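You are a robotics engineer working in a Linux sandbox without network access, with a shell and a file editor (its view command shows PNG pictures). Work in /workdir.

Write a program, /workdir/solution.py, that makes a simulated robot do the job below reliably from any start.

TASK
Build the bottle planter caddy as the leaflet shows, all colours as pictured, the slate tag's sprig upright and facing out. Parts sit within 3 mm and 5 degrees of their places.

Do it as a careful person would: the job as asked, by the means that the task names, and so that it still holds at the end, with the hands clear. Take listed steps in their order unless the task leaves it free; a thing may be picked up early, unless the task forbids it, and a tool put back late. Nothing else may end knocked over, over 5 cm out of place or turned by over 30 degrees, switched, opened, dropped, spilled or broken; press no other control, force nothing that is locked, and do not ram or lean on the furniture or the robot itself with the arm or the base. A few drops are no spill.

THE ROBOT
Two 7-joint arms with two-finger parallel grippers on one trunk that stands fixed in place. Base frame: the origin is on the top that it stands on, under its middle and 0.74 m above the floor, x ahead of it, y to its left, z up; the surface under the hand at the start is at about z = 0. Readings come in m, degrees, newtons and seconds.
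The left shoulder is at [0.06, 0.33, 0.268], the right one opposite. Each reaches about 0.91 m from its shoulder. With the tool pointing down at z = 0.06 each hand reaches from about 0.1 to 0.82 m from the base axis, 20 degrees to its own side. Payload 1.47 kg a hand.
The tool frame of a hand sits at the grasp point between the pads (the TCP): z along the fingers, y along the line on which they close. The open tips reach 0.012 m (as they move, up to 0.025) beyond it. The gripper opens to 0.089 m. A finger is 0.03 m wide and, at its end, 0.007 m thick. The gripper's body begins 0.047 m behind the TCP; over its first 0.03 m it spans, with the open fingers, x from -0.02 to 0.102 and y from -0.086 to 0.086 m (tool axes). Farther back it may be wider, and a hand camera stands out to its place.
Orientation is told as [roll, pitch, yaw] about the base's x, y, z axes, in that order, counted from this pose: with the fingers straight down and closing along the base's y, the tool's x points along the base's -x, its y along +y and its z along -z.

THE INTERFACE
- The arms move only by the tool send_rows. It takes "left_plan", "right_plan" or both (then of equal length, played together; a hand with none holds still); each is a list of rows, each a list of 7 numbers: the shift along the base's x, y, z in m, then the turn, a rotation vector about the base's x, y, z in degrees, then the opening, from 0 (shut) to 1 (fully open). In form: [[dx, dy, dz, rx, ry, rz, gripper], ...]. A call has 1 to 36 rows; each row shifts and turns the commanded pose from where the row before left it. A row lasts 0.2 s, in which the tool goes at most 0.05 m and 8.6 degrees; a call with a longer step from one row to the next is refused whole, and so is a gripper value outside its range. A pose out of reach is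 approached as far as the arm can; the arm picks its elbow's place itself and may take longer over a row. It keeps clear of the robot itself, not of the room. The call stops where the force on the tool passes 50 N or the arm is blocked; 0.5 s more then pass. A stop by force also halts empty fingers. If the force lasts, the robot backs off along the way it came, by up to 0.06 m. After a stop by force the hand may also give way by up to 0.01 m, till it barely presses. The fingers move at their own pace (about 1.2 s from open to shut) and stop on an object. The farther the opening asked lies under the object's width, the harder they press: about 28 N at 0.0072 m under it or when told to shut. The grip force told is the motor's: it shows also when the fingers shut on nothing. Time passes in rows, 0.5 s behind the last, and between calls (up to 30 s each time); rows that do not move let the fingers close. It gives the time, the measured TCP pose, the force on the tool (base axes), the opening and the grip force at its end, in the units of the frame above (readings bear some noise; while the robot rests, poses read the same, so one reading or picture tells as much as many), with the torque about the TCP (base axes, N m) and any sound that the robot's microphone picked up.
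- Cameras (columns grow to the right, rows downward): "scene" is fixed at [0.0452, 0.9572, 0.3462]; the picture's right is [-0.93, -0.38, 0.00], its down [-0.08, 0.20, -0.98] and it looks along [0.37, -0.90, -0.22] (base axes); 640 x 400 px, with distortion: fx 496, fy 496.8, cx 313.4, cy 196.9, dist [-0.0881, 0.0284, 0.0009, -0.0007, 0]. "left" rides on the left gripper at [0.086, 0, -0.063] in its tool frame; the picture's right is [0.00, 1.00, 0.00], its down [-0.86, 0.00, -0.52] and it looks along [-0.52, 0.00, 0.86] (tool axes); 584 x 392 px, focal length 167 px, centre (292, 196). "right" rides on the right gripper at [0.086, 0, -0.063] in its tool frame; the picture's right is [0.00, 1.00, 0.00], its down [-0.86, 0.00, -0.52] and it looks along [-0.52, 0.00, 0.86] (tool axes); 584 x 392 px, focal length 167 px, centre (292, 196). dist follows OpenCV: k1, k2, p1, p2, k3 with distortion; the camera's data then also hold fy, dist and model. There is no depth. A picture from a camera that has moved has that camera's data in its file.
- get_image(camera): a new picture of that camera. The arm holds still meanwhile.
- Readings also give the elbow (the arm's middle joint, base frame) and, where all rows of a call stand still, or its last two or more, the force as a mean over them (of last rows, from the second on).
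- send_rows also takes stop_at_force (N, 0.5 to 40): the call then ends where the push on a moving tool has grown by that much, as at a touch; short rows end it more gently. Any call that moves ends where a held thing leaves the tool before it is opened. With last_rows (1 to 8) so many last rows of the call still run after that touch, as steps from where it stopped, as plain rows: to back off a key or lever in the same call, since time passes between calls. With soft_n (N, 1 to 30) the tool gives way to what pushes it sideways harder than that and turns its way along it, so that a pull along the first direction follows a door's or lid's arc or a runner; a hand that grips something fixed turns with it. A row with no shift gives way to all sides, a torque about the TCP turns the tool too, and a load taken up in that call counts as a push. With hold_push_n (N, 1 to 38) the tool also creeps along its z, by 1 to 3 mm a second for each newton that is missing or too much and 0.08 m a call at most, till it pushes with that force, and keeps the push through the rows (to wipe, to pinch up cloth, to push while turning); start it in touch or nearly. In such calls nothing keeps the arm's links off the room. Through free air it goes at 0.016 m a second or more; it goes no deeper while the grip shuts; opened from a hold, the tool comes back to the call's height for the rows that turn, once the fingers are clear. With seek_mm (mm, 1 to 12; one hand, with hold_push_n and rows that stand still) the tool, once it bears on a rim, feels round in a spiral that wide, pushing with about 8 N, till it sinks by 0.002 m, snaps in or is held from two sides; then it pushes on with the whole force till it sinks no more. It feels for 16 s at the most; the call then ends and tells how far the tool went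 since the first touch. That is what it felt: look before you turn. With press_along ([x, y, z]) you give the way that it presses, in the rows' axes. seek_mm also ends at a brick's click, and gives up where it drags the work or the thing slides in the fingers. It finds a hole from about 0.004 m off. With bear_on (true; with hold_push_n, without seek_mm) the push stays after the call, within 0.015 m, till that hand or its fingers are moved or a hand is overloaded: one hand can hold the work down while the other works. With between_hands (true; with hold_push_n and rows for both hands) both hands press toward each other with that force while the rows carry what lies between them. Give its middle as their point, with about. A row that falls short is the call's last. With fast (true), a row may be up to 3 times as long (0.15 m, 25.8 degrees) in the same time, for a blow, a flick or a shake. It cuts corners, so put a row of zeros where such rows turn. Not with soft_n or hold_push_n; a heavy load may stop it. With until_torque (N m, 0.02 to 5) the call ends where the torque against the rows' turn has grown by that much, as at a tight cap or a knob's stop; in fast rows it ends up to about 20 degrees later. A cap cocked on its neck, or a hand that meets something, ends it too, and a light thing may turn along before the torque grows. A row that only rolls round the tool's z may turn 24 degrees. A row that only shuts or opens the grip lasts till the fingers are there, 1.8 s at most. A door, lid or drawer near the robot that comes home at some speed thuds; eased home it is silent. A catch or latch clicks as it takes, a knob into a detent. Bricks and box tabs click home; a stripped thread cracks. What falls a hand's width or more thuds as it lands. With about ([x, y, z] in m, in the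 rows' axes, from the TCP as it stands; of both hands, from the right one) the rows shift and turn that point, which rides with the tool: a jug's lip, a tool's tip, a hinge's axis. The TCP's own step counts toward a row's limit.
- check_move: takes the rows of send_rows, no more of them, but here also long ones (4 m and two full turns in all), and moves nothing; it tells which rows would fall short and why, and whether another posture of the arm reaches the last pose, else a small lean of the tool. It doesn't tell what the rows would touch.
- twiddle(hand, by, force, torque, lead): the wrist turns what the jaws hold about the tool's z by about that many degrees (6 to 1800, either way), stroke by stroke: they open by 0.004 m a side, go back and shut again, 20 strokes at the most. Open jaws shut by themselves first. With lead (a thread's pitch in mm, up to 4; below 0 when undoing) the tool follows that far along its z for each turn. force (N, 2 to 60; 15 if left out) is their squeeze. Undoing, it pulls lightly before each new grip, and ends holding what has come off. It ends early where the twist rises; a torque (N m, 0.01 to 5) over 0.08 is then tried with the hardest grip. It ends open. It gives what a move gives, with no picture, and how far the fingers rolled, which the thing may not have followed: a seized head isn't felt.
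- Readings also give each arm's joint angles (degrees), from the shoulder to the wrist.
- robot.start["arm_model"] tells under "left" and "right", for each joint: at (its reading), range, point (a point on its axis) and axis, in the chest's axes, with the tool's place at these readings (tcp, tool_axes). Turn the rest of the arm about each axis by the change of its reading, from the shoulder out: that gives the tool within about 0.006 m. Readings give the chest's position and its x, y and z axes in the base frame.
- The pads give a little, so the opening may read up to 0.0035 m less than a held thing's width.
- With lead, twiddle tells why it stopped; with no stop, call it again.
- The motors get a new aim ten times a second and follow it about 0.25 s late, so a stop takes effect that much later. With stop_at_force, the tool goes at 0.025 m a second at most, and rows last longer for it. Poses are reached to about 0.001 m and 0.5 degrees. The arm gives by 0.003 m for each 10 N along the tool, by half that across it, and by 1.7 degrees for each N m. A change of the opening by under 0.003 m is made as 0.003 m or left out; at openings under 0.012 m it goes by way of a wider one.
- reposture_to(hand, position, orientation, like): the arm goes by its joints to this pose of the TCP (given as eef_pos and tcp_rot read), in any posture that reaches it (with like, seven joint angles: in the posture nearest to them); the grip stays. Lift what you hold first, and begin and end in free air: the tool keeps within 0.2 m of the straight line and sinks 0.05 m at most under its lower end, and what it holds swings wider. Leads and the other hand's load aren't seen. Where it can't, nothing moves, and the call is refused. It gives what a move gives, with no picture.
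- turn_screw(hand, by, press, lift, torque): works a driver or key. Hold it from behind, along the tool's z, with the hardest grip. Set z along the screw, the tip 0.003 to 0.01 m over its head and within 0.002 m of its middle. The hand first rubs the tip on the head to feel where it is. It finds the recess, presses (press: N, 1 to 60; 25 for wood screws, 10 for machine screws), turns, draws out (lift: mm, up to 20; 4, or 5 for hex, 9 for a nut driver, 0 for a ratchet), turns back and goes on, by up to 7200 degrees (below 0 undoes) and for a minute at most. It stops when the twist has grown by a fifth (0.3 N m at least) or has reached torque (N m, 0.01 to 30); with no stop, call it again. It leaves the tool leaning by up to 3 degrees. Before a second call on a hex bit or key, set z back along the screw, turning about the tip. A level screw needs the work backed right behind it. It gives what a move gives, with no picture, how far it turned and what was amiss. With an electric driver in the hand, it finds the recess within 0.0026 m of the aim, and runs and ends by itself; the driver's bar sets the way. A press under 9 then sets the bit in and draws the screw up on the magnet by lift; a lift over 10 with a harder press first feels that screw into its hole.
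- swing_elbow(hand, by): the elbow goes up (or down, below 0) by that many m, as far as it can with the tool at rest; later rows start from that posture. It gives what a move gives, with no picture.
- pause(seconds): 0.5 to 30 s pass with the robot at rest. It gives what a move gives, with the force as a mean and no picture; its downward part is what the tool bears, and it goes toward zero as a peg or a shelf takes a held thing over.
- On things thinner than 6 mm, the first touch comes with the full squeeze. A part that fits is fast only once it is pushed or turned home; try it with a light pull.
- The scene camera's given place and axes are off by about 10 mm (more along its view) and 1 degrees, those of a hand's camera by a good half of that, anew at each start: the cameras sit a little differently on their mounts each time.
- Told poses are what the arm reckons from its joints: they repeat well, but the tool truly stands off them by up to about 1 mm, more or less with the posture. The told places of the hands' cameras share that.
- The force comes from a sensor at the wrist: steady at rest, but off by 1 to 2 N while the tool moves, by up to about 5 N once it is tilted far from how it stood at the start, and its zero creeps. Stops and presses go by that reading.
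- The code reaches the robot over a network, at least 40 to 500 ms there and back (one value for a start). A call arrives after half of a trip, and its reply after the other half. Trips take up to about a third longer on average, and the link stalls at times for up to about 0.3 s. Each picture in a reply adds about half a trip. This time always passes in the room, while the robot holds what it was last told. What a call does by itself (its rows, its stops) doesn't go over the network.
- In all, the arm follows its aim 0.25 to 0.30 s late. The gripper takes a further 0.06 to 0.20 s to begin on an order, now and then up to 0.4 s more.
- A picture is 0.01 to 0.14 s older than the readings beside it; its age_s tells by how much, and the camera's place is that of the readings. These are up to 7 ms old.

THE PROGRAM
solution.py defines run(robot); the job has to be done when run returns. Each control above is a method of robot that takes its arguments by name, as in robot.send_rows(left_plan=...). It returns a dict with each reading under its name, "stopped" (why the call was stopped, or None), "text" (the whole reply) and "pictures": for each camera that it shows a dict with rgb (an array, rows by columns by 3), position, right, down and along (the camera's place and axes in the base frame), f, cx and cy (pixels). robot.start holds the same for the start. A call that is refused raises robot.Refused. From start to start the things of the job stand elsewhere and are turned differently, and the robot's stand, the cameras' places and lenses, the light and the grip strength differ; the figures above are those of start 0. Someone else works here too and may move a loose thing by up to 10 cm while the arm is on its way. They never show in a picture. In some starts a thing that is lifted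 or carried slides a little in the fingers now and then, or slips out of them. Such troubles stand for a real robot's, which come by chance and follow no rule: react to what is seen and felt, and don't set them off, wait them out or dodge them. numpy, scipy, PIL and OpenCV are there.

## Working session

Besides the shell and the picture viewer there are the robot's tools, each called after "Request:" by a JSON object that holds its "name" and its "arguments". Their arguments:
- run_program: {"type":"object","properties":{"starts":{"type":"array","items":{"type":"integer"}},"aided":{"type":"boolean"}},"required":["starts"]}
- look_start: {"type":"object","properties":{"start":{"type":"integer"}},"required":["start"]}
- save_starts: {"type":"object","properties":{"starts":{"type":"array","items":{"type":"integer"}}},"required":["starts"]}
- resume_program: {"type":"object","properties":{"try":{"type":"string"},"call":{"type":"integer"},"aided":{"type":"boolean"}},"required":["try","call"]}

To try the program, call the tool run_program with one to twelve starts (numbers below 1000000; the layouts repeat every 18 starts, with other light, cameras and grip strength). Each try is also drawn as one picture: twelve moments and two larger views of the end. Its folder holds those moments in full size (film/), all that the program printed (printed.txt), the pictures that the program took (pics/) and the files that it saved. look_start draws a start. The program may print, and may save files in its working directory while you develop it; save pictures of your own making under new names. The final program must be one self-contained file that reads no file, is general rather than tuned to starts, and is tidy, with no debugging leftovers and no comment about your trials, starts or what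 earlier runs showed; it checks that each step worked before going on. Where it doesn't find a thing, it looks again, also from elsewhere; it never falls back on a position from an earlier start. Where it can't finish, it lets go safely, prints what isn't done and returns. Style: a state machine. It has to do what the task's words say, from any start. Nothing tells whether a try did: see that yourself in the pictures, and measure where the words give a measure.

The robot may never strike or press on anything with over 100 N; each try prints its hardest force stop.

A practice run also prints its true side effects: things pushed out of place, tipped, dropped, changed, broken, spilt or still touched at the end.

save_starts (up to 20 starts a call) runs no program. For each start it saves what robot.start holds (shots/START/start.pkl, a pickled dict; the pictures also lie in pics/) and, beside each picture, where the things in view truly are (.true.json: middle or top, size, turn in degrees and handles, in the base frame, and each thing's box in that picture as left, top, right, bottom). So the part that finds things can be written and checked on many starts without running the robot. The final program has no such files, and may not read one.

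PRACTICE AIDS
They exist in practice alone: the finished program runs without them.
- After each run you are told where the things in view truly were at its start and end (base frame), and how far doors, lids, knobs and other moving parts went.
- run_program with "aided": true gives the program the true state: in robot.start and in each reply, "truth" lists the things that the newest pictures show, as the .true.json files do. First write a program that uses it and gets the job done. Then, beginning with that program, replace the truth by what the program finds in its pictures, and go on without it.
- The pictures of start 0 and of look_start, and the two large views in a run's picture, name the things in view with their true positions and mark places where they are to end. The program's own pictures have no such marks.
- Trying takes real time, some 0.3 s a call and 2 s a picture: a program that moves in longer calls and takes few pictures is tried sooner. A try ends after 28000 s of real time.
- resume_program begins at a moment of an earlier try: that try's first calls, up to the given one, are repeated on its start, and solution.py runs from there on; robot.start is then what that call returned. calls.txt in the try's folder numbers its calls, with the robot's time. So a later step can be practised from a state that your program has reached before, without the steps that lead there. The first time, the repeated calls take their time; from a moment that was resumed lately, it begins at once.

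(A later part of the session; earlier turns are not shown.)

View /workdir/tmp/a.png

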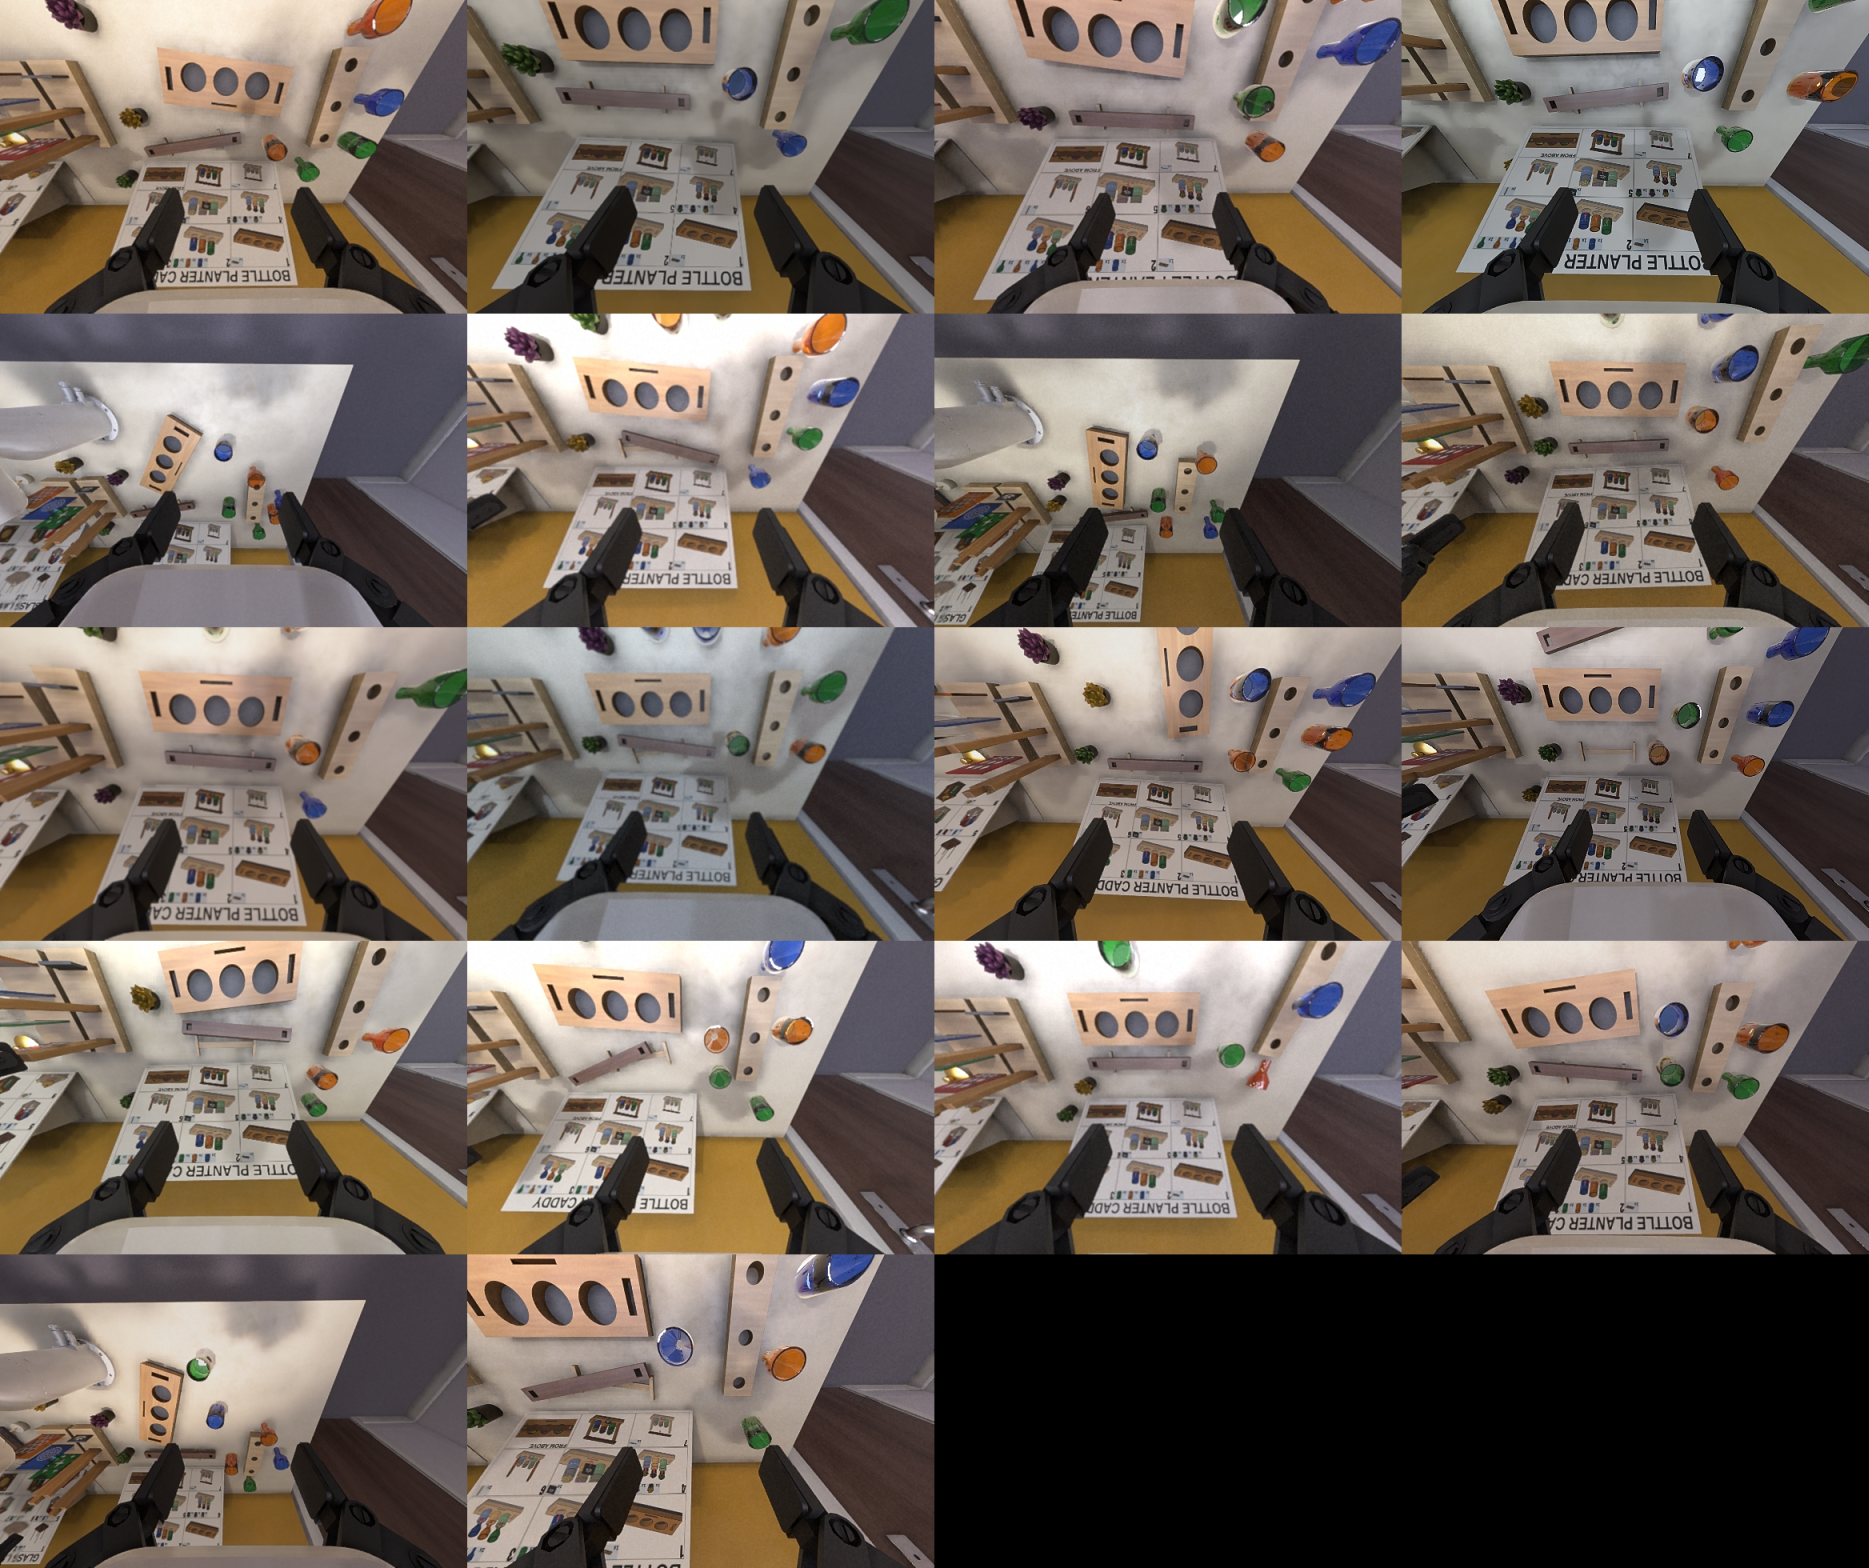

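```bash
cd /workdir && python3 -c "
import pickle,numpy as np
np.set_printoptions(precision=3,suppress=True,linewidth=170)
s=pickle.load(open('shots/1/start.pkl','rb'))
print(s['arm_model']['right'])
for n in range(18):
    s=pickle.load(open(f'shots/{n}/start.pkl','rb'))
    print(n,[ (s[h+'_eef_pos'],s[h+'_tcp_rot'][2],s[h+'_joint angles']) for h in ('left','right')])
for r in ('004','006','007'):
  L=pickle.load(open(f'runs/{r}_start1/log.pkl','rb'))
  for h,r,l,t in L:
    p=np.array(l[h+'_eef_pos']);az=np.degrees(np.arctan2(p[1]-(.33 if h=='left' else -.33),p[0]-.06))
    print(h,t,p,l[h+'_tcp_rot'],'az %.0f'%az,l[h+'_joint angles'])
"
```

```text
{'at': [77.11, -34.7, -48.79, 121.92, -25.41, 83.16, -142.96], 'range': [[-175.0, 175.0], [-116.0, 118.0], [-175.0, 175.0], [-3.0, 181.0], [-175.0, 175.0], [-95.0, 178.0], [-175.0, 175.0]], 'point': [[0.06, -0.33, 0.0], [0.06, -0.33, 0.0], [0.0228, -0.4926, 0.2409], [0.0676, -0.4737, 0.2606], [0.3656, -0.2902, 0.2902], [0.3656, -0.2902, 0.2902], [0.4263, -0.2441, 0.1934]], 'axis': [[0.0, 0.0, 1.0], [-0.9748, 0.2231, 0.0], [-0.127, -0.5549, 0.8222], [-0.5042, 0.7499, 0.4283], [0.7922, 0.5991, -0.1164], [-0.6029, 0.7978, 0.0023], [0.0009, 0.0035, -1.0]], 'slides': [False, False, False, False, False, False, False], 'tcp': [0.4265, -0.2436, 0.0436], 'tool_axes': [[-1.0, -0.0007, -0.0009], [-0.0007, 1.0, 0.0035], [0.0009, 0.0035, -1.0]]}
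0 [([0.3819, 0.0875, 0.3064], 0.0, [44.2, -14.9, -6.3, 119.4, -1.7, 75.4, -141.4]), ([0.4251, -0.263, 0.2672], 0.1, [75.1, -37.0, -51.7, 129.2, -28.9, 77.6, -143.5])]
1 [([0.4434, 0.1332, 0.2847], 0.1, [53.4, -10.0, -24.3, 117.4, -4.3, 71.9, -149.1]), ([0.4267, -0.2433, 0.3114], 0.1, [77.1, -34.7, -48.8, 121.9, -25.4, 83.2, -143.0])]
2 [([0.4365, 0.1529, 0.2602], 0.1, [39.5, -11.5, -13.2, 123.6, -2.9, 67.8, -152.3]), ([0.4109, -0.2136, 0.2957], -0.1, [79.3, -34.8, -47.3, 125.5, -25.3, 80.7, -138.0])]
3 [([0.4445, 0.1286, 0.2893], 0.1, [52.1, -9.4, -22.7, 116.1, -3.7, 72.6, -149.2]), ([0.4203, -0.2836, 0.2722], 0.0, [83.9, -50.0, -55.4, 128.4, -39.2, 86.6, -136.4])]
4 [([0.0681, 0.7306, 0.3429], 0.0, [-86.5, -15.1, -2.0, 113.8, -0.5, 81.4, 91.7]), ([0.3892, 0.0436, 0.3445], 0.0, [43.8, 3.9, 5.0, 93.2, -0.3, 82.9, -131.1])]
5 [([0.397, 0.238, 0.3236], 0.1, [78.0, -40.5, -44.4, 124.0, -27.1, 87.7, -137.5]), ([0.4507, -0.1049, 0.2474], 0.1, [25.8, -4.3, 4.1, 118.5, 0.2, 65.8, -150.3])]
6 [([0.0683, 0.7304, 0.3278], 0.0, [-87.1, -15.3, -1.5, 116.3, -0.4, 78.9, 91.6]), ([0.3888, 0.0465, 0.2795], 0.1, [44.3, 4.3, 4.6, 103.4, -0.2, 72.4, -131.0])]
7 [([0.3919, 0.2464, 0.319], 0.0, [50.2, -31.0, -27.7, 127.0, -14.0, 81.3, -151.8]), ([0.4605, -0.0449, 0.2703], 0.0, [28.0, 2.8, 7.6, 106.8, -0.4, 70.4, -144.3])]
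8 [([0.3881, 0.0537, 0.2859], 0.0, [40.7, -9.6, -0.6, 117.7, -0.1, 71.9, -139.8]), ([0.3633, -0.3446, 0.3322], 0.1, [65.8, -54.4, -41.0, 127.9, -32.5, 97.1, -145.7])]
9 [([0.4025, 0.228, 0.3395], 0.0, [73.4, -34.6, -41.4, 120.4, -22.1, 87.1, -141.4]), ([0.4387, -0.1481, 0.2813], 0.0, [81.5, -18.1, -49.4, 119.6, -14.3, 72.9, -142.1])]
10 [([0.3866, 0.0594, 0.3364], 0.1, [34.6, -10.5, 4.5, 110.3, 0.8, 80.4, -141.0]), ([0.3848, -0.2575, 0.3559], 0.1, [75.5, -42.9, -40.9, 120.6, -26.6, 93.9, -138.9])]
11 [([0.4177, 0.1981, 0.3342], -0.1, [79.1, -29.9, -45.2, 117.7, -20.8, 84.7, -140.2]), ([0.4372, -0.1527, 0.2607], 0.0, [81.1, -18.5, -50.1, 123.1, -15.1, 69.6, -142.1])]
12 [([0.4619, 0.0312, 0.3397], 0.1, [27.2, 4.5, 10.0, 93.3, -0.8, 82.3, -142.7]), ([0.4202, -0.2667, 0.2595], 0.0, [74.4, -38.5, -51.7, 131.1, -30.0, 77.1, -143.0])]
13 [([0.4102, 0.3956, 0.322], -0.2, [-51.0, -29.0, 31.5, 124.2, 14.8, 81.5, 154.8]), ([0.4991, -0.0004, 0.2644], 0.0, [18.6, 15.1, 21.2, 93.0, -5.7, 72.9, -139.3])]
14 [([0.3805, 0.0925, 0.3296], 0.1, [51.4, -16.1, -12.7, 116.4, -3.7, 79.3, -140.1]), ([0.421, -0.3796, 0.3294], 0.0, [-59.0, -30.8, 39.0, 121.4, 19.0, 83.8, 153.7])]
15 [([0.3939, 0.2424, 0.2844], 0.0, [74.8, -40.9, -45.3, 130.9, -28.2, 81.6, -138.2]), ([0.4909, -0.0896, 0.2547], 0.1, [11.5, 3.8, 18.1, 108.2, -1.2, 68.3, -150.0])]
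16 [([0.0675, 0.7305, 0.3277], -0.1, [-87.1, -15.2, -1.5, 116.4, -0.5, 78.8, 91.4]), ([0.4535, 0.0915, 0.2641], 0.0, [43.4, 20.1, 4.4, 85.0, -1.5, 75.0, -132.1])]
17 [([0.4358, 0.4387, 0.2468], 0.0, [-44.9, -17.6, 26.1, 129.9, 8.4, 66.2, 156.8]), ([0.463, -0.0056, 0.3055], -0.1, [27.1, 7.6, 12.7, 95.2, -1.7, 77.4, -139.8])]
left base [0.33 0.03 0.16] [0.0, 0.0, 0.1] az -48 [60.4, -7.6, -12.2, 137.0, -2.0, 50.4, -130.3]
left base [0.3   0.071 0.16 ] [-0.1, -0.1, 45.0] az -47 [54.1, -17.5, -6.7, 146.6, -2.7, 50.7, -85.6]
left base [0.29  0.08  0.161] [-0.1, -0.1, 90.0] az -47 [46.9, -20.3, 0.5, 149.0, 0.0, 51.3, -42.6]
left base [0.26 0.05 0.16] [-0.2, -0.2, 135.1] az -54 [44.5, -19.4, 9.9, 148.0, 4.0, 51.5, 6.4]
left base [0.24  0.031 0.161] [-0.3, 0.1, 179.9] az -59 [38.8, -19.2, 19.9, 147.0, 7.9, 51.6, 52.6]
left base [ 0.29  -0.02   0.161] [-0.2, 0.1, -90.2] az -57 [24.6, -5.2, 31.6, 133.6, 3.7, 51.1, 143.6]
left base [0.29 0.   0.24] [0.0, -20.2, -90.0] az -55 [30.8, -25.4, 17.1, 143.1, 28.0, 49.4, 121.0]
left base [0.29  0.031 0.24 ] [0.0, -20.1, -179.9] az -52 [37.9, -6.8, 5.8, 121.5, 14.7, 80.4, 39.3]
left base [0.29  0.03  0.221] [-0.3, 15.0, 90.0] az -52 [54.0, -25.9, -5.8, 146.5, 9.6, 48.1, -47.2]
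left base [0.29 0.03 0.11] [-0.2, 0.0, 90.1] az -52 [52.1, -6.6, 0.5, 145.7, -0.2, 40.8, -37.2]
left base [0.33  0.031 0.111] [-0.3, 0.1, -0.1] az -48 [52.3, -2.1, -4.5, 140.6, 0.2, 41.4, -132.4]
left handle [ 0.43  -0.029  0.121] [-0.3, 0.1, -0.1] az -44 [51.9, 16.1, -8.3, 115.3, 3.4, 48.7, -138.4]
left handle [ 0.429 -0.13   0.09 ] [-0.2, 0.2, -0.1] az -51 [54.8, 31.5, -4.4, 97.2, 3.3, 51.3, -131.1]
left succ [ 0.399 -0.159  0.141] [-0.2, 0.2, -0.1] az -55 [59.1, 28.7, -4.8, 92.9, 3.0, 58.5, -126.8]
left cup [0.381 0.212 0.131] [0.0, 0.0, -0.1] az -20 [42.1, -17.6, -22.2, 151.0, -9.3, 45.8, -152.8]
left cup [0.381 0.213 0.071] [0.0, -0.1, -0.1] az -20 [43.4, -7.7, -24.1, 154.5, -5.9, 32.6, -155.7]
left neck [0.5   0.344 0.141] [0.0, 0.0, 40.0] az 2 [29.6, 1.3, -31.5, 131.1, 0.9, 47.8, -142.4]
left neck [0.499 0.344 0.081] [-0.1, 0.0, 40.1] az 2 [28.1, 9.1, -29.9, 134.3, 7.4, 38.0, -147.2]
left neck [0.499 0.344 0.141] [0.0, -35.0, 40.1] az 2 [22.6, -8.0, -19.5, 148.0, -66.4, 28.1, -80.0]
left grip [0.4   0.031 0.521] [-0.1, -50.0, -90.0] az -41 [7.5, -20.4, 8.9, 105.5, 51.4, 80.9, 104.0]
left grip [0.4   0.031 0.521] [-0.1, -50.0, -90.0] az -41 [7.5, -20.5, 8.9, 105.5, 51.4, 80.9, 104.0]
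left grip [0.4   0.031 0.521] [-0.1, -50.0, -90.0] az -41 [7.5, -20.5, 8.9, 105.5, 51.4, 80.9, 104.0]
left grip [0.4   0.031 0.521] [-0.1, -50.0, -90.0] az -41 [7.5, -20.5, 8.9, 105.5, 51.4, 80.9, 104.0]
left grip [0.4   0.031 0.521] [-0.1, -50.0, -90.0] az -41 [7.5, -20.5, 8.9, 105.5, 51.4, 80.9, 104.0]
left grip [0.4   0.031 0.521] [-0.1, -50.0, -90.0] az -41 [7.5, -20.5, 8.9, 105.5, 51.4, 80.9, 104.0]
left grip [0.4   0.031 0.521] [-0.1, -50.0, -90.0] az -41 [7.5, -20.5, 8.9, 105.5, 51.4, 80.9, 104.0]
left grip [0.4   0.031 0.521] [-0.1, -50.0, -90.0] az -41 [7.5, -20.5, 8.9, 105.5, 51.4, 80.9, 104.0]
right rack [ 0.4   -0.301  0.341] [0.1, 0.0, -90.0] az 5 [37.9, -30.2, -24.7, 123.6, -12.2, 84.4, -72.6]
right rack [ 0.399 -0.291  0.271] [0.0, 0.0, -90.0] az 7 [37.3, -29.9, -25.4, 134.9, -12.9, 72.9, -71.3]
right rack [ 0.399 -0.251  0.281] [0.2, -19.8, -90.0] az 13 [39.0, -20.1, -12.0, 128.0, -21.8, 81.9, -56.9]
right rack [ 0.359 -0.301  0.271] [0.0, 0.1, -179.9] az 5 [19.4, -36.0, -11.1, 141.1, -6.8, 74.4, 12.2]
right rack [ 0.379 -0.301  0.271] [0.1, -0.1, -20.1] az 5 [59.0, -43.9, -40.8, 136.8, -27.3, 80.3, -127.8]
right base [0.329 0.029 0.301] [-0.2, 0.0, 0.0] az 53 [73.0, -6.2, -18.8, 111.3, -2.2, 74.7, -125.2]
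right base [0.329 0.028 0.161] [-0.2, 0.0, 0.0] az 53 [70.9, 0.8, -17.8, 127.7, 0.2, 51.7, -127.0]
right base [ 0.29  -0.022  0.161] [0.1, 0.2, -90.0] az 53 [69.3, -11.8, -15.8, 140.8, -4.0, 50.4, -33.5]
right base [0.239 0.028 0.161] [-0.1, 0.0, -179.9] az 63 [63.4, -8.1, 0.0, 137.6, 0.0, 50.4, 63.3]
right base [0.29  0.079 0.161] [0.1, 0.1, 89.9] az 61 [58.5, 4.5, 2.2, 123.2, -0.1, 52.4, 150.8]
right board_look [ 0.365 -0.3    0.3  ] [-0.1, 0.3, -89.9] az 6 [45.4, -40.4, -29.2, 135.0, -18.3, 82.1, -65.2]
right board_grip [ 0.365 -0.3    0.186] [-0.1, 0.3, -89.9] az 6 [44.5, -36.9, -36.1, 150.9, -23.2, 62.4, -64.6]
right board_hover [ 0.291 -0.095  0.218] [0.2, 0.0, 179.0] az 46 [32.5, -27.5, 11.8, 144.2, 5.9, 63.1, 41.4]
right board_done [ 0.29  -0.095  0.287] [-0.1, 0.2, 178.9] az 46 [29.7, -30.4, 12.8, 134.6, 6.6, 75.1, 40.2]
right board_look [ 0.435 -0.3    0.3  ] [0.0, -0.3, -90.1] az 5 [36.1, -22.5, -26.3, 124.8, -10.4, 75.9, -75.8]
right board_grip [ 0.435 -0.301  0.186] [0.0, -0.1, -90.1] az 4 [37.2, -17.6, -31.2, 139.7, -11.0, 56.0, -76.4]
right board_hover [0.297 0.149 0.218] [-0.2, -0.2, 179.0] az 64 [48.9, 13.1, 16.2, 102.8, -3.7, 64.5, 67.3]
right board_done [0.296 0.148 0.287] [0.0, -0.2, 179.0] az 64 [48.6, 11.3, 16.8, 93.8, -3.2, 75.5, 66.9]
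right handle_look [ 0.413 -0.056  0.3  ] [0.0, 0.2, -93.3] az 38 [32.7, -6.4, 4.7, 112.1, 0.7, 74.2, -49.5]
left tag_look [ 0.254 -0.294  0.225] [0.0, -21.1, 0.2] az -73 [78.5, 34.1, 1.6, 73.2, -23.1, 70.5, -92.7]
left tag_pre [ 0.271 -0.3    0.107] [0.0, -21.1, 0.1] az -71 [76.4, 42.0, 1.4, 79.4, -26.0, 56.7, -88.4]
left tag_grip [ 0.291 -0.3    0.061] [0.0, -21.1, 0.1] az -70 [76.2, 46.8, -1.1, 79.2, -25.4, 51.5, -88.8]
left tag_up [ 0.26  -0.299  0.211] [0.0, -21.0, 0.1] az -72 [77.6, 36.0, 2.2, 72.3, -23.6, 69.4, -92.6]
left tag_hover [0.249 0.021 0.101] [-0.6, -21.8, -0.5] az -58 [-45.0, 30.4, 111.7, 152.4, -67.0, 53.5, -63.8]
left tag_in [0.249 0.024 0.083] [0.0, -21.8, -0.8] az -58 [-38.3, 33.6, 104.2, 152.6, -72.8, 55.7, -60.0]
left tag_done [0.226 0.025 0.139] [-1.0, -21.8, -0.5] az -61 [-45.2, 41.6, 120.4, 152.6, -64.8, 66.7, -62.8]
right handle_pre [0.413 0.008 0.12 ] [0.0, -0.2, -93.2] az 44 [35.6, 11.7, 8.5, 121.5, -2.5, 47.1, -41.2]
right handle_grip [0.413 0.009 0.038] [0.0, -0.2, -93.2] az 44 [39.5, 21.2, 4.4, 124.0, -3.1, 35.0, -40.7]
right handle_up [0.412 0.008 0.289] [-0.2, -0.2, -93.2] az 44 [37.3, 2.1, 6.7, 104.3, -0.3, 73.9, -42.7]
right handle_side [0.328 0.061 0.265] [0.0, -0.2, -91.0] az 56 [42.8, -0.3, 12.9, 111.0, -0.1, 69.4, -33.3]
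right handle_hover [0.293 0.061 0.255] [0.0, -0.2, -91.0] az 59 [44.2, -3.6, 14.6, 116.4, 0.9, 67.3, -30.6]
right handle_in [0.293 0.059 0.245] [0.1, 0.2, -91.0] az 59 [37.8, -4.1, 20.8, 118.5, 1.6, 65.2, -31.2]
right handle_done [0.292 0.058 0.325] [-0.2, -0.1, -91.0] az 59 [37.4, -5.6, 20.5, 106.8, 2.1, 78.6, -31.6]
```

```bash
cd /workdir && ls runs/007_start1/pics | tail -8; cat runs/007_start1/pics/$(ls runs/007_start1/pics | grep json | tail -1) | head -c 900; echo; df -h /workdir /tmp | cat; python3 -c "
import pickle
for n in range(18):
    s=pickle.load(open(f'shots/{n}/start.pkl','rb'))
    print(n,[(h,{k:v for k,v in s['pictures'][h].items() if k in('f','cx','cy','dist','fy')},s['pictures'][h]['rgb'].shape) for h in ('left','right')], s['chest position'], s['chest axes'][0])
"
```

```text
983_right.json
983_right.png
988_right.json
988_right.png
993_right.json
993_right.png
998_right.json
998_right.png
{"position": [0.2945, 0.146, 0.3106], "right": [0.9999, -0.0171, -0.0016], "down": [-0.0138, -0.8544, 0.5195], "along": [-0.0103, -0.5194, -0.8544], "f": 166.8, "cx": 292.0, "cy": 196.0, "age_s": 0.052}
Filesystem      Size  Used Avail Use% Mounted on
/dev/vda        252G  1.6G   80G   2% /
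/dev/vda        252G  1.6G   80G   2% /
0 [('left', {'f': 166.8, 'cx': 292.0, 'cy': 196.0}, (392, 584, 3)), ('right', {'f': 166.8, 'cx': 292.0, 'cy': 196.0}, (392, 584, 3))] [0.0001, -0.0001, 0.268] [1.0, 0.0004, 0.0]
1 [('left', {'f': 166.8, 'cx': 292.0, 'cy': 196.0}, (392, 584, 3)), ('right', {'f': 166.8, 'cx': 292.0, 'cy': 196.0}, (392, 584, 3))] [0.0001, 0.0001, 0.2679] [1.0, 0.0004, 0.0]
2 [('left', {'f': 166.8, 'cx': 292.0, 'cy': 196.0}, (392, 584, 3)), ('right', {'f': 166.8, 'cx': 292.0, 'cy': 196.0}, (392, 584, 3))] [-0.0, -0.0001, 0.2679] [1.0, 0.0004, 0.0]
3 [('left', {'f': 166.8, 'cx': 292.0, 'cy': 196.0}, (392, 584, 3)), ('right', {'f': 166.8, 'cx': 292.0, 'cy': 196.0}, (392, 584, 3))] [-0.0001, -0.0, 0.2679] [1.0, 0.0004, 0.0]
4 [('left', {'f': 166.8, 'cx': 292.0, 'cy': 196.0}, (392, 584, 3)), ('right', {'f': 166.8, 'cx': 292.0, 'cy': 196.0}, (392, 584, 3))] [-0.0002, 0.0002, 0.2679] [1.0, 0.0004, 0.0]
5 [('left', {'f': 166.8, 'cx': 292.0, 'cy': 196.0}, (392, 584, 3)), ('right', {'f': 166.8, 'cx': 292.0, 'cy': 196.0}, (392, 584, 3))] [-0.0002, -0.0002, 0.2681] [1.0, 0.0004, 0.0]
6 [('left', {'f': 166.8, 'cx': 292.0, 'cy': 196.0}, (392, 584, 3)), ('right', {'f': 166.8, 'cx': 292.0, 'cy': 196.0}, (392, 584, 3))] [-0.0001, -0.0001, 0.268] [1.0, 0.0004, 0.0]
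7 [('left', {'f': 166.8, 'cx': 292.0, 'cy': 196.0}, (392, 584, 3)), ('right', {'f': 166.8, 'cx': 292.0, 'cy': 196.0}, (392, 584, 3))] [-0.0, 0.0002, 0.2681] [1.0, 0.0, 0.0]
8 [('left', {'f': 166.8, 'cx': 292.0, 'cy': 196.0}, (392, 584, 3)), ('right', {'f': 166.8, 'cx': 292.0, 'cy': 196.0}, (392, 584, 3))] [0.0, -0.0001, 0.268] [1.0, 0.0, 0.0]
9 [('left', {'f': 166.8, 'cx': 292.0, 'cy': 196.0}, (392, 584, 3)), ('right', {'f': 166.8, 'cx': 292.0, 'cy': 196.0}, (392, 584, 3))] [0.0001, 0.0, 0.2682] [1.0, 0.0, 0.0]
10 [('left', {'f': 166.8, 'cx': 292.0, 'cy': 196.0}, (392, 584, 3)), ('right', {'f': 166.8, 'cx': 292.0, 'cy': 196.0}, (392, 584, 3))] [-0.0, 0.0, 0.2682] [1.0, 0.0004, 0.0]
11 [('left', {'f': 166.8, 'cx': 292.0, 'cy': 196.0}, (392, 584, 3)), ('right', {'f': 166.8, 'cx': 292.0, 'cy': 196.0}, (392, 584, 3))] [-0.0002, 0.0001, 0.268] [1.0, 0.0, 0.0]
12 [('left', {'f': 166.8, 'cx': 292.0, 'cy': 196.0}, (392, 584, 3)), ('right', {'f': 166.8, 'cx': 292.0, 'cy': 196.0}, (392, 584, 3))] [-0.0001, -0.0001, 0.2679] [1.0, 0.0004, 0.0]
13 [('left', {'f': 166.8, 'cx': 292.0, 'cy': 196.0}, (392, 584, 3)), ('right', {'f': 166.8, 'cx': 292.0, 'cy': 196.0}, (392, 584, 3))] [-0.0, 0.0, 0.268] [1.0, 0.0, 0.0]
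14 [('left', {'f': 166.8, 'cx': 292.0, 'cy': 196.0}, (392, 584, 3)), ('right', {'f': 166.8, 'cx': 292.0, 'cy': 196.0}, (392, 584, 3))] [0.0002, 0.0, 0.2679] [1.0, 0.0004, 0.0]
15 [('left', {'f': 166.8, 'cx': 292.0, 'cy': 196.0}, (392, 584, 3)), ('right', {'f': 166.8, 'cx': 292.0, 'cy': 196.0}, (392, 584, 3))] [-0.0, -0.0001, 0.2681] [1.0, 0.0004, 0.0]
16 [('left', {'f': 166.8, 'cx': 292.0, 'cy': 196.0}, (392, 584, 3)), ('right', {'f': 166.8, 'cx': 292.0, 'cy': 196.0}, (392, 584, 3))] [-0.0002, -0.0001, 0.2679] [1.0, 0.0004, 0.0]
17 [('left', {'f': 166.8, 'cx': 292.0, 'cy': 196.0}, (392, 584, 3)), ('right', {'f': 166.8, 'cx': 292.0, 'cy': 196.0}, (392, 584, 3))] [-0.0002, -0.0002, 0.2679] [1.0, 0.0004, 0.0]
```

```bash
mkdir -p /workdir/dev && cd /workdir && cat > dev/survey_exp.py <<'EOF'
import numpy as np, pickle, time
from scipy.spatial.transform import Rotation as Rot
DOWN = np.diag([-1.0, 1.0, -1.0])
def pose(R=np.eye(3), p=(0, 0, 0)):
    T = np.eye(4); T[:3, :3], T[:3, 3] = R, p
    return T
def turn(axis, deg): return Rot.from_euler(axis, deg, degrees=True).as_matrix()
class Arm:
    def __init__(s, robot, name):
        s.robot, s.name = robot, name
        s.side = 1 if name == 'left' else -1
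        s.axis = np.array(robot.start['arm_model'][name]['point'][0][:2])
        s.read(robot.start); s.aim = s.pose; s.grip = 1.0
    def read(s, r):
        n = s.name; s.reply = r
        s.pose = pose(turn('xyz', r[n + '_tcp_rot']) @ DOWN, r[n + '_eef_pos'])
        s.joints = np.array(r[n + '_joint angles'])
    def polar(s, T, near=180):
        d = T[:2, 3] - s.axis; az = np.degrees(np.arctan2(d[1], d[0]))
        R = turn('z', -az) @ T[:3, :3] @ DOWN
        c = np.cross([0, 0, 1], R[:, 2]); n = np.linalg.norm(c)
        sw = c / max(n, 1e-9) * np.arctan2(n, R[2, 2])
        Z = Rot.from_rotvec(-sw).as_matrix() @ R
        spin = np.degrees(np.arctan2(Z[1, 0], Z[0, 0]))
        return np.array([np.hypot(*d), az, T[2, 3], (spin - near + 180) % 360 + near - 180, *np.degrees(sw[:2])])
    def unpolar(s, c):
        R = turn('z', c[1])
        return pose(R @ Rot.from_rotvec([c[4], c[5], 0], degrees=True).as_matrix() @ turn('z', c[3]) @ DOWN, [*(s.axis + c[0] * R[:2, 0]), c[2]])
    def sweep(s, b):
        a = s.polar(s.aim, 180 + s.side * s.joints[6]); b = np.array(b, float); d = b - a
        n = int(np.ceil(max(np.linalg.norm([d[0], np.radians(d[1]) * max(a[0], b[0]), d[2]]) / .045, (abs(d[1] + d[3]) + np.hypot(*d[4:]) + abs(d[1]) * .4) / 8, 1)))
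        P = [s.aim] + [s.unpolar(a + d * (i + 1) / n) for i in range(n)]
        rows = [[*(B[:3, 3] - A[:3, 3]), *Rot.from_matrix(B[:3, :3] @ A[:3, :3].T).as_rotvec(degrees=True), s.grip] for A, B in zip(P, P[1:])]
        for i in range(0, n, 36):
            r = s.robot.send_rows(**{s.name + '_plan': rows[i:i + 36]})
        s.read(r); s.aim = P[-1]; e = np.linalg.norm(s.pose[:3, 3] - s.aim[:3, 3])
        if e > .004 or r['stopped']:
            print('!!', s.name, b, e, r['text'][-300:]); s.aim = s.pose
def run(robot):
    L, R = Arm(robot, 'left'), Arm(robot, 'right'); log = []
    for a in (L, R):
        c = a.polar(a.aim, 180 + a.side * a.joints[6]); c[2] = .37; a.sweep(c)
    R.sweep([.5, -75, .37, 180, 0, 0])
    t0 = time.time()
    for a, arcs in ((L, ((.27, -60, 100, 7), (.52, 90, -50, 11))), (R, ((.27, -40, 70, 5), (.52, 55, -20, 7)))):
        for r, a0, a1, n in arcs:
            for i, az in enumerate(np.linspace(a0, a1, n)):
                spin = 90 if a1 > a0 else 270
                a.sweep([r, az, .35, spin + (-30, 0, 30, 0)[i % 4], (-10 if spin == 90 else 10) * (i % 2), 8 * (1 - i % 3)])
                p = robot.get_image(camera=a.name)
                log.append((a.name, p['pictures'][a.name], {k: v for k, v in a.reply.items() if k.startswith(a.name)}, p.get('truth')))
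        a.sweep([.5, 75 * a.side, .37, 180, 0, 0])
    print('real', time.time() - t0, 'sim', a.reply['t'])
    pickle.dump(({k: v for k, v in robot.start.items()}, log), open('survey.pkl', 'wb'))
EOF
cp dev/survey_exp.py solution.py
```

```text
(no output)
```

Request:
{"name": "run_program", "arguments": {"starts": [0,4,14], "aided": true}}

```text
start 0: the program ran to its end; ended at 96 s after 66 calls; force stops 0; side effects: none; picture: runs/008_start0/film.png
truly, at the start (base frame, m): caddy base middle [0.314, 0.068, 0.017], turned 83.0 degrees; green bottle cup middle [0.458, 0.424, 0.035], turned -175.0 degrees; green bottle neck middle [0.528, 0.295, 0.04], turned -98.0 degrees; green succulent middle [0.582, -0.26, 0.031], turned -115.0 degrees; amber bottle cup middle [0.463, 0.197, 0.035], turned 173.0 degrees; amber bottle neck middle [0.211, 0.331, 0.04], turned -123.0 degrees; purple succulent middle [0.198, -0.203, 0.031], turned -116.0 degrees; blue bottle cup middle [0.122, 0.239, 0.035], turned -94.0 degrees; blue bottle neck middle [0.344, 0.406, 0.04], turned -176.0 degrees; yellow succulent middle [0.383, -0.163, 0.031], turned -94.0 degrees; end board middle [0.365, -0.3, 0.115], turned 0.0 degrees; end board middle [0.435, -0.3, 0.115], turned 0.0 degrees; handle bar middle [0.465, -0.032, 0.019], turned -81.0 degrees; engraved slate tag middle [0.295, -0.3, 0.037], turned -90.0 degrees; red lantern pane middle [0.442, -0.408, 0.071], turned -90.0 degrees; green lantern pane middle [0.392, -0.408, 0.071], turned -90.0 degrees
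truly, at the end (base frame, m): caddy base middle [0.314, 0.068, 0.017], turned 83.0 degrees; green bottle cup middle [0.458, 0.424, 0.035], turned -175.0 degrees; green bottle neck middle [0.528, 0.295, 0.04], turned -98.0 degrees; green succulent middle [0.582, -0.26, 0.031], turned -115.0 degrees; amber bottle cup middle [0.463, 0.197, 0.035], turned 173.0 degrees; amber bottle neck middle [0.211, 0.331, 0.04], turned -123.0 degrees; purple succulent middle [0.198, -0.203, 0.031], turned -116.0 degrees; blue bottle cup middle [0.122, 0.239, 0.035], turned -94.0 degrees; blue bottle neck middle [0.344, 0.406, 0.04], turned -176.0 degrees; yellow succulent middle [0.383, -0.163, 0.031], turned -94.0 degrees; end board middle [0.365, -0.3, 0.115], turned 0.0 degrees; end board middle [0.435, -0.3, 0.115], turned 0.0 degrees; handle bar middle [0.465, -0.032, 0.019], turned -81.0 degrees; engraved slate tag middle [0.295, -0.3, 0.037], turned -90.0 degrees; grooved post middle [0.393, -0.82, 0.075], turned -90.0 degrees; post rack middle [0.365, -0.82, 0.015], turned -90.0 degrees
truly, parts that move: door lever turns from 0 (shut) to 40 (open) degrees: -0 at the start, -0 to -0 on the way, -0 at the end
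real 53.048561096191406 sim 96.3

start 4: the program ran to its end; ended at 99 s after 67 calls; force stops 1, the hardest at 56 N; side effects: none; picture: runs/008_start4/film.png
truly, at the start (base frame, m): caddy base middle [0.187, 0.519, 0.017], turned 147.0 degrees; green bottle cup middle [0.381, 0.718, 0.035], turned -71.0 degrees; green bottle neck middle [0.504, 0.845, 0.04], turned -58.0 degrees; green succulent middle [0.532, 0.153, 0.031], turned -23.0 degrees; amber bottle cup middle [0.415, 0.904, 0.035], turned 40.0 degrees; amber bottle neck middle [0.224, 0.805, 0.04], turned -170.0 degrees; purple succulent middle [0.248, 0.33, 0.031], turned -53.0 degrees; blue bottle cup middle [0.135, 0.705, 0.035], turned -75.0 degrees; blue bottle neck middle [0.33, 0.91, 0.04], turned 103.0 degrees; yellow succulent middle [0.2, 0.19, 0.031], turned 104.0 degrees; end board middle [0.36, 0.219, 0.115], turned 3.0 degrees; end board middle [0.429, 0.223, 0.115], turned 3.0 degrees; handle bar middle [0.418, 0.436, 0.019], turned -78.0 degrees; engraved slate tag middle [0.29, 0.216, 0.037], turned -87.0 degrees; green lantern pane middle [0.392, 0.092, 0.071], turned -90.0 degrees; blue lantern pane middle [0.342, 0.092, 0.071], turned -90.0 degrees
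truly, at the end (base frame, m): caddy base middle [0.187, 0.519, 0.017], turned 147.0 degrees; green bottle cup middle [0.381, 0.718, 0.035], turned -71.0 degrees; green bottle neck middle [0.504, 0.845, 0.04], turned -58.0 degrees; green succulent middle [0.532, 0.153, 0.031], turned -23.0 degrees; amber bottle cup middle [0.415, 0.904, 0.035], turned 40.0 degrees; amber bottle neck middle [0.224, 0.805, 0.04], turned -170.0 degrees; purple succulent middle [0.248, 0.33, 0.031], turned -53.0 degrees; blue bottle cup middle [0.135, 0.705, 0.035], turned -75.0 degrees; blue bottle neck middle [0.33, 0.91, 0.04], turned 103.0 degrees; yellow succulent middle [0.2, 0.19, 0.031], turned 104.0 degrees; end board middle [0.36, 0.219, 0.115], turned 3.0 degrees; end board middle [0.429, 0.223, 0.115], turned 3.0 degrees; handle bar middle [0.418, 0.436, 0.019], turned -78.0 degrees; engraved slate tag middle [0.29, 0.216, 0.037], turned -87.0 degrees; bottle neck rack middle [0.365, 0.82, 0.017], turned -90.0 degrees; grooved post middle [0.393, -0.32, 0.075], turned -90.0 degrees
!! right [  0.5  -75.     0.37 180.     0.     0.  ] 0.31123383044757263  0.0001, 0.2679]
chest axes: [[1.0, -0.0005, -0.0001], [0.0005, 1.0, 0.0001], [0.0001, -0.0001, 1.0]]
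stops so far: 1, the hardest at 56 N
stopped in row 13 (right hand): the force on the tool passed its limit at 56 N (the readings are from after the stop); the commanded pose is now the measured one
real 56.243189096450806 sim 98.6

start 14: the program ran to its end; ended at 95 s after 65 calls; force stops 0; side effects: none; picture: runs/008_start14/film.png
truly, at the start (base frame, m): caddy base middle [0.311, 0.017, 0.017], turned -90.0 degrees; green bottle cup middle [0.203, 0.001, 0.035], turned 110.0 degrees; green bottle neck middle [0.38, 0.234, 0.04], turned -158.0 degrees; green succulent middle [0.579, -0.248, 0.031], turned 124.0 degrees; amber bottle cup middle [0.101, 0.179, 0.035], turned -38.0 degrees; amber bottle neck middle [0.445, 0.354, 0.021], turned -112.0 degrees; purple succulent middle [0.214, -0.238, 0.031], turned 24.0 degrees; blue bottle cup middle [0.105, 0.077, 0.035], turned 150.0 degrees; blue bottle neck middle [0.281, 0.37, 0.052], turned -101.0 degrees; yellow succulent middle [0.477, -0.154, 0.031], turned -97.0 degrees; end board middle [0.365, -0.3, 0.115], turned 0.0 degrees; end board middle [0.435, -0.3, 0.115], turned 0.0 degrees; handle bar middle [0.413, 0.011, 0.019], turned -90.0 degrees; engraved slate tag middle [0.295, -0.3, 0.037], turned -90.0 degrees; red lantern pane middle [0.442, -0.408, 0.071], turned -90.0 degrees; green lantern pane middle [0.392, -0.408, 0.071], turned -90.0 degrees
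truly, at the end (base frame, m): caddy base middle [0.311, 0.017, 0.017], turned -90.0 degrees; green bottle cup middle [0.203, 0.001, 0.035], turned 110.0 degrees; green bottle neck middle [0.38, 0.234, 0.04], turned -158.0 degrees; green succulent middle [0.579, -0.248, 0.031], turned 124.0 degrees; amber bottle cup middle [0.101, 0.179, 0.035], turned -38.0 degrees; amber bottle neck middle [0.445, 0.354, 0.021], turned -112.0 degrees; purple succulent middle [0.214, -0.238, 0.031], turned 24.0 degrees; blue bottle cup middle [0.105, 0.077, 0.035], turned 150.0 degrees; blue bottle neck middle [0.281, 0.37, 0.052], turned -101.0 degrees; yellow succulent middle [0.477, -0.154, 0.031], turned -97.0 degrees; end board middle [0.365, -0.3, 0.115], turned 0.0 degrees; end board middle [0.435, -0.3, 0.115], turned 0.0 degrees; handle bar middle [0.413, 0.011, 0.019], turned -90.0 degrees; engraved slate tag middle [0.295, -0.3, 0.037], turned -90.0 degrees; grooved post middle [0.393, -0.82, 0.075], turned -90.0 degrees; post rack middle [0.365, -0.82, 0.015], turned -90.0 degrees
truly, parts that move: door lever turns from 0 (shut) to 40 (open) degrees: -0 at the start, -0 to -0 on the way, -0 at the end
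real 54.48842787742615 sim 95.4
```

View /workdir/runs/008_start4/film.png

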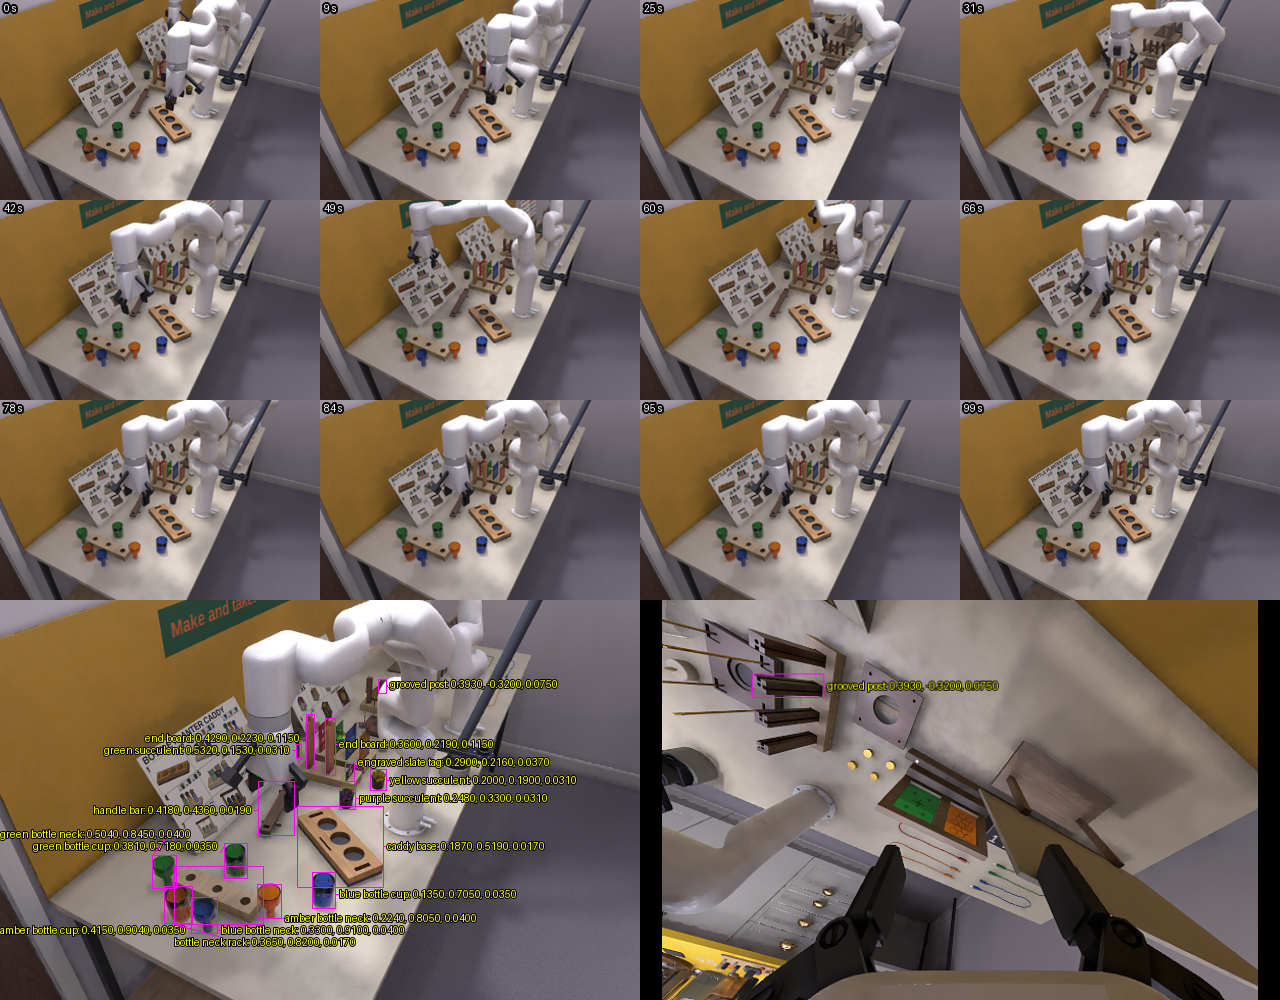

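```bash
cd /workdir; cat runs/008_start4/calls.txt | head -8; ls runs/008_start4; cat > dev/showsurvey.py <<'EOF'
import pickle,cv2,numpy as np,sys
st,L=pickle.load(open(sys.argv[1]+'/survey.pkl','rb'))
cols=int(sys.argv[2]);sc=float(sys.argv[3]);want=[int(a) for a in sys.argv[4:]]
ims=[]
for i,(h,p,l,t) in enumerate(L):
    if not want or i in want:
        im=cv2.resize(p['rgb'][::-1,::-1,::-1].copy(),None,fx=sc,fy=sc,interpolation=cv2.INTER_CUBIC if sc>1 else cv2.INTER_AREA)
        cv2.putText(im,f'{i} {h} {np.round(p["position"],2)}',(5,20),0,.5,(0,255,255),1);ims.append(im)
while len(ims)%cols: ims.append(ims[0]*0)
cv2.imwrite('tmp/a.png',np.vstack([np.hstack(ims[i:i+cols]) for i in range(0,len(ims),cols)]))
EOF
python3 dev/showsurvey.py runs/008_start4 5 0.62
```

```text
1 0.8 s send_rows
2 1.6 s send_rows
3 9.4 s send_rows
4 10.5 s send_rows
5 18.3 s send_rows
6 22.5 s send_rows
7 22.6 s get_image
8 25.4 s send_rows
calls.txt
film
film.png
pics
printed.txt
solution.py
survey.pkl
```

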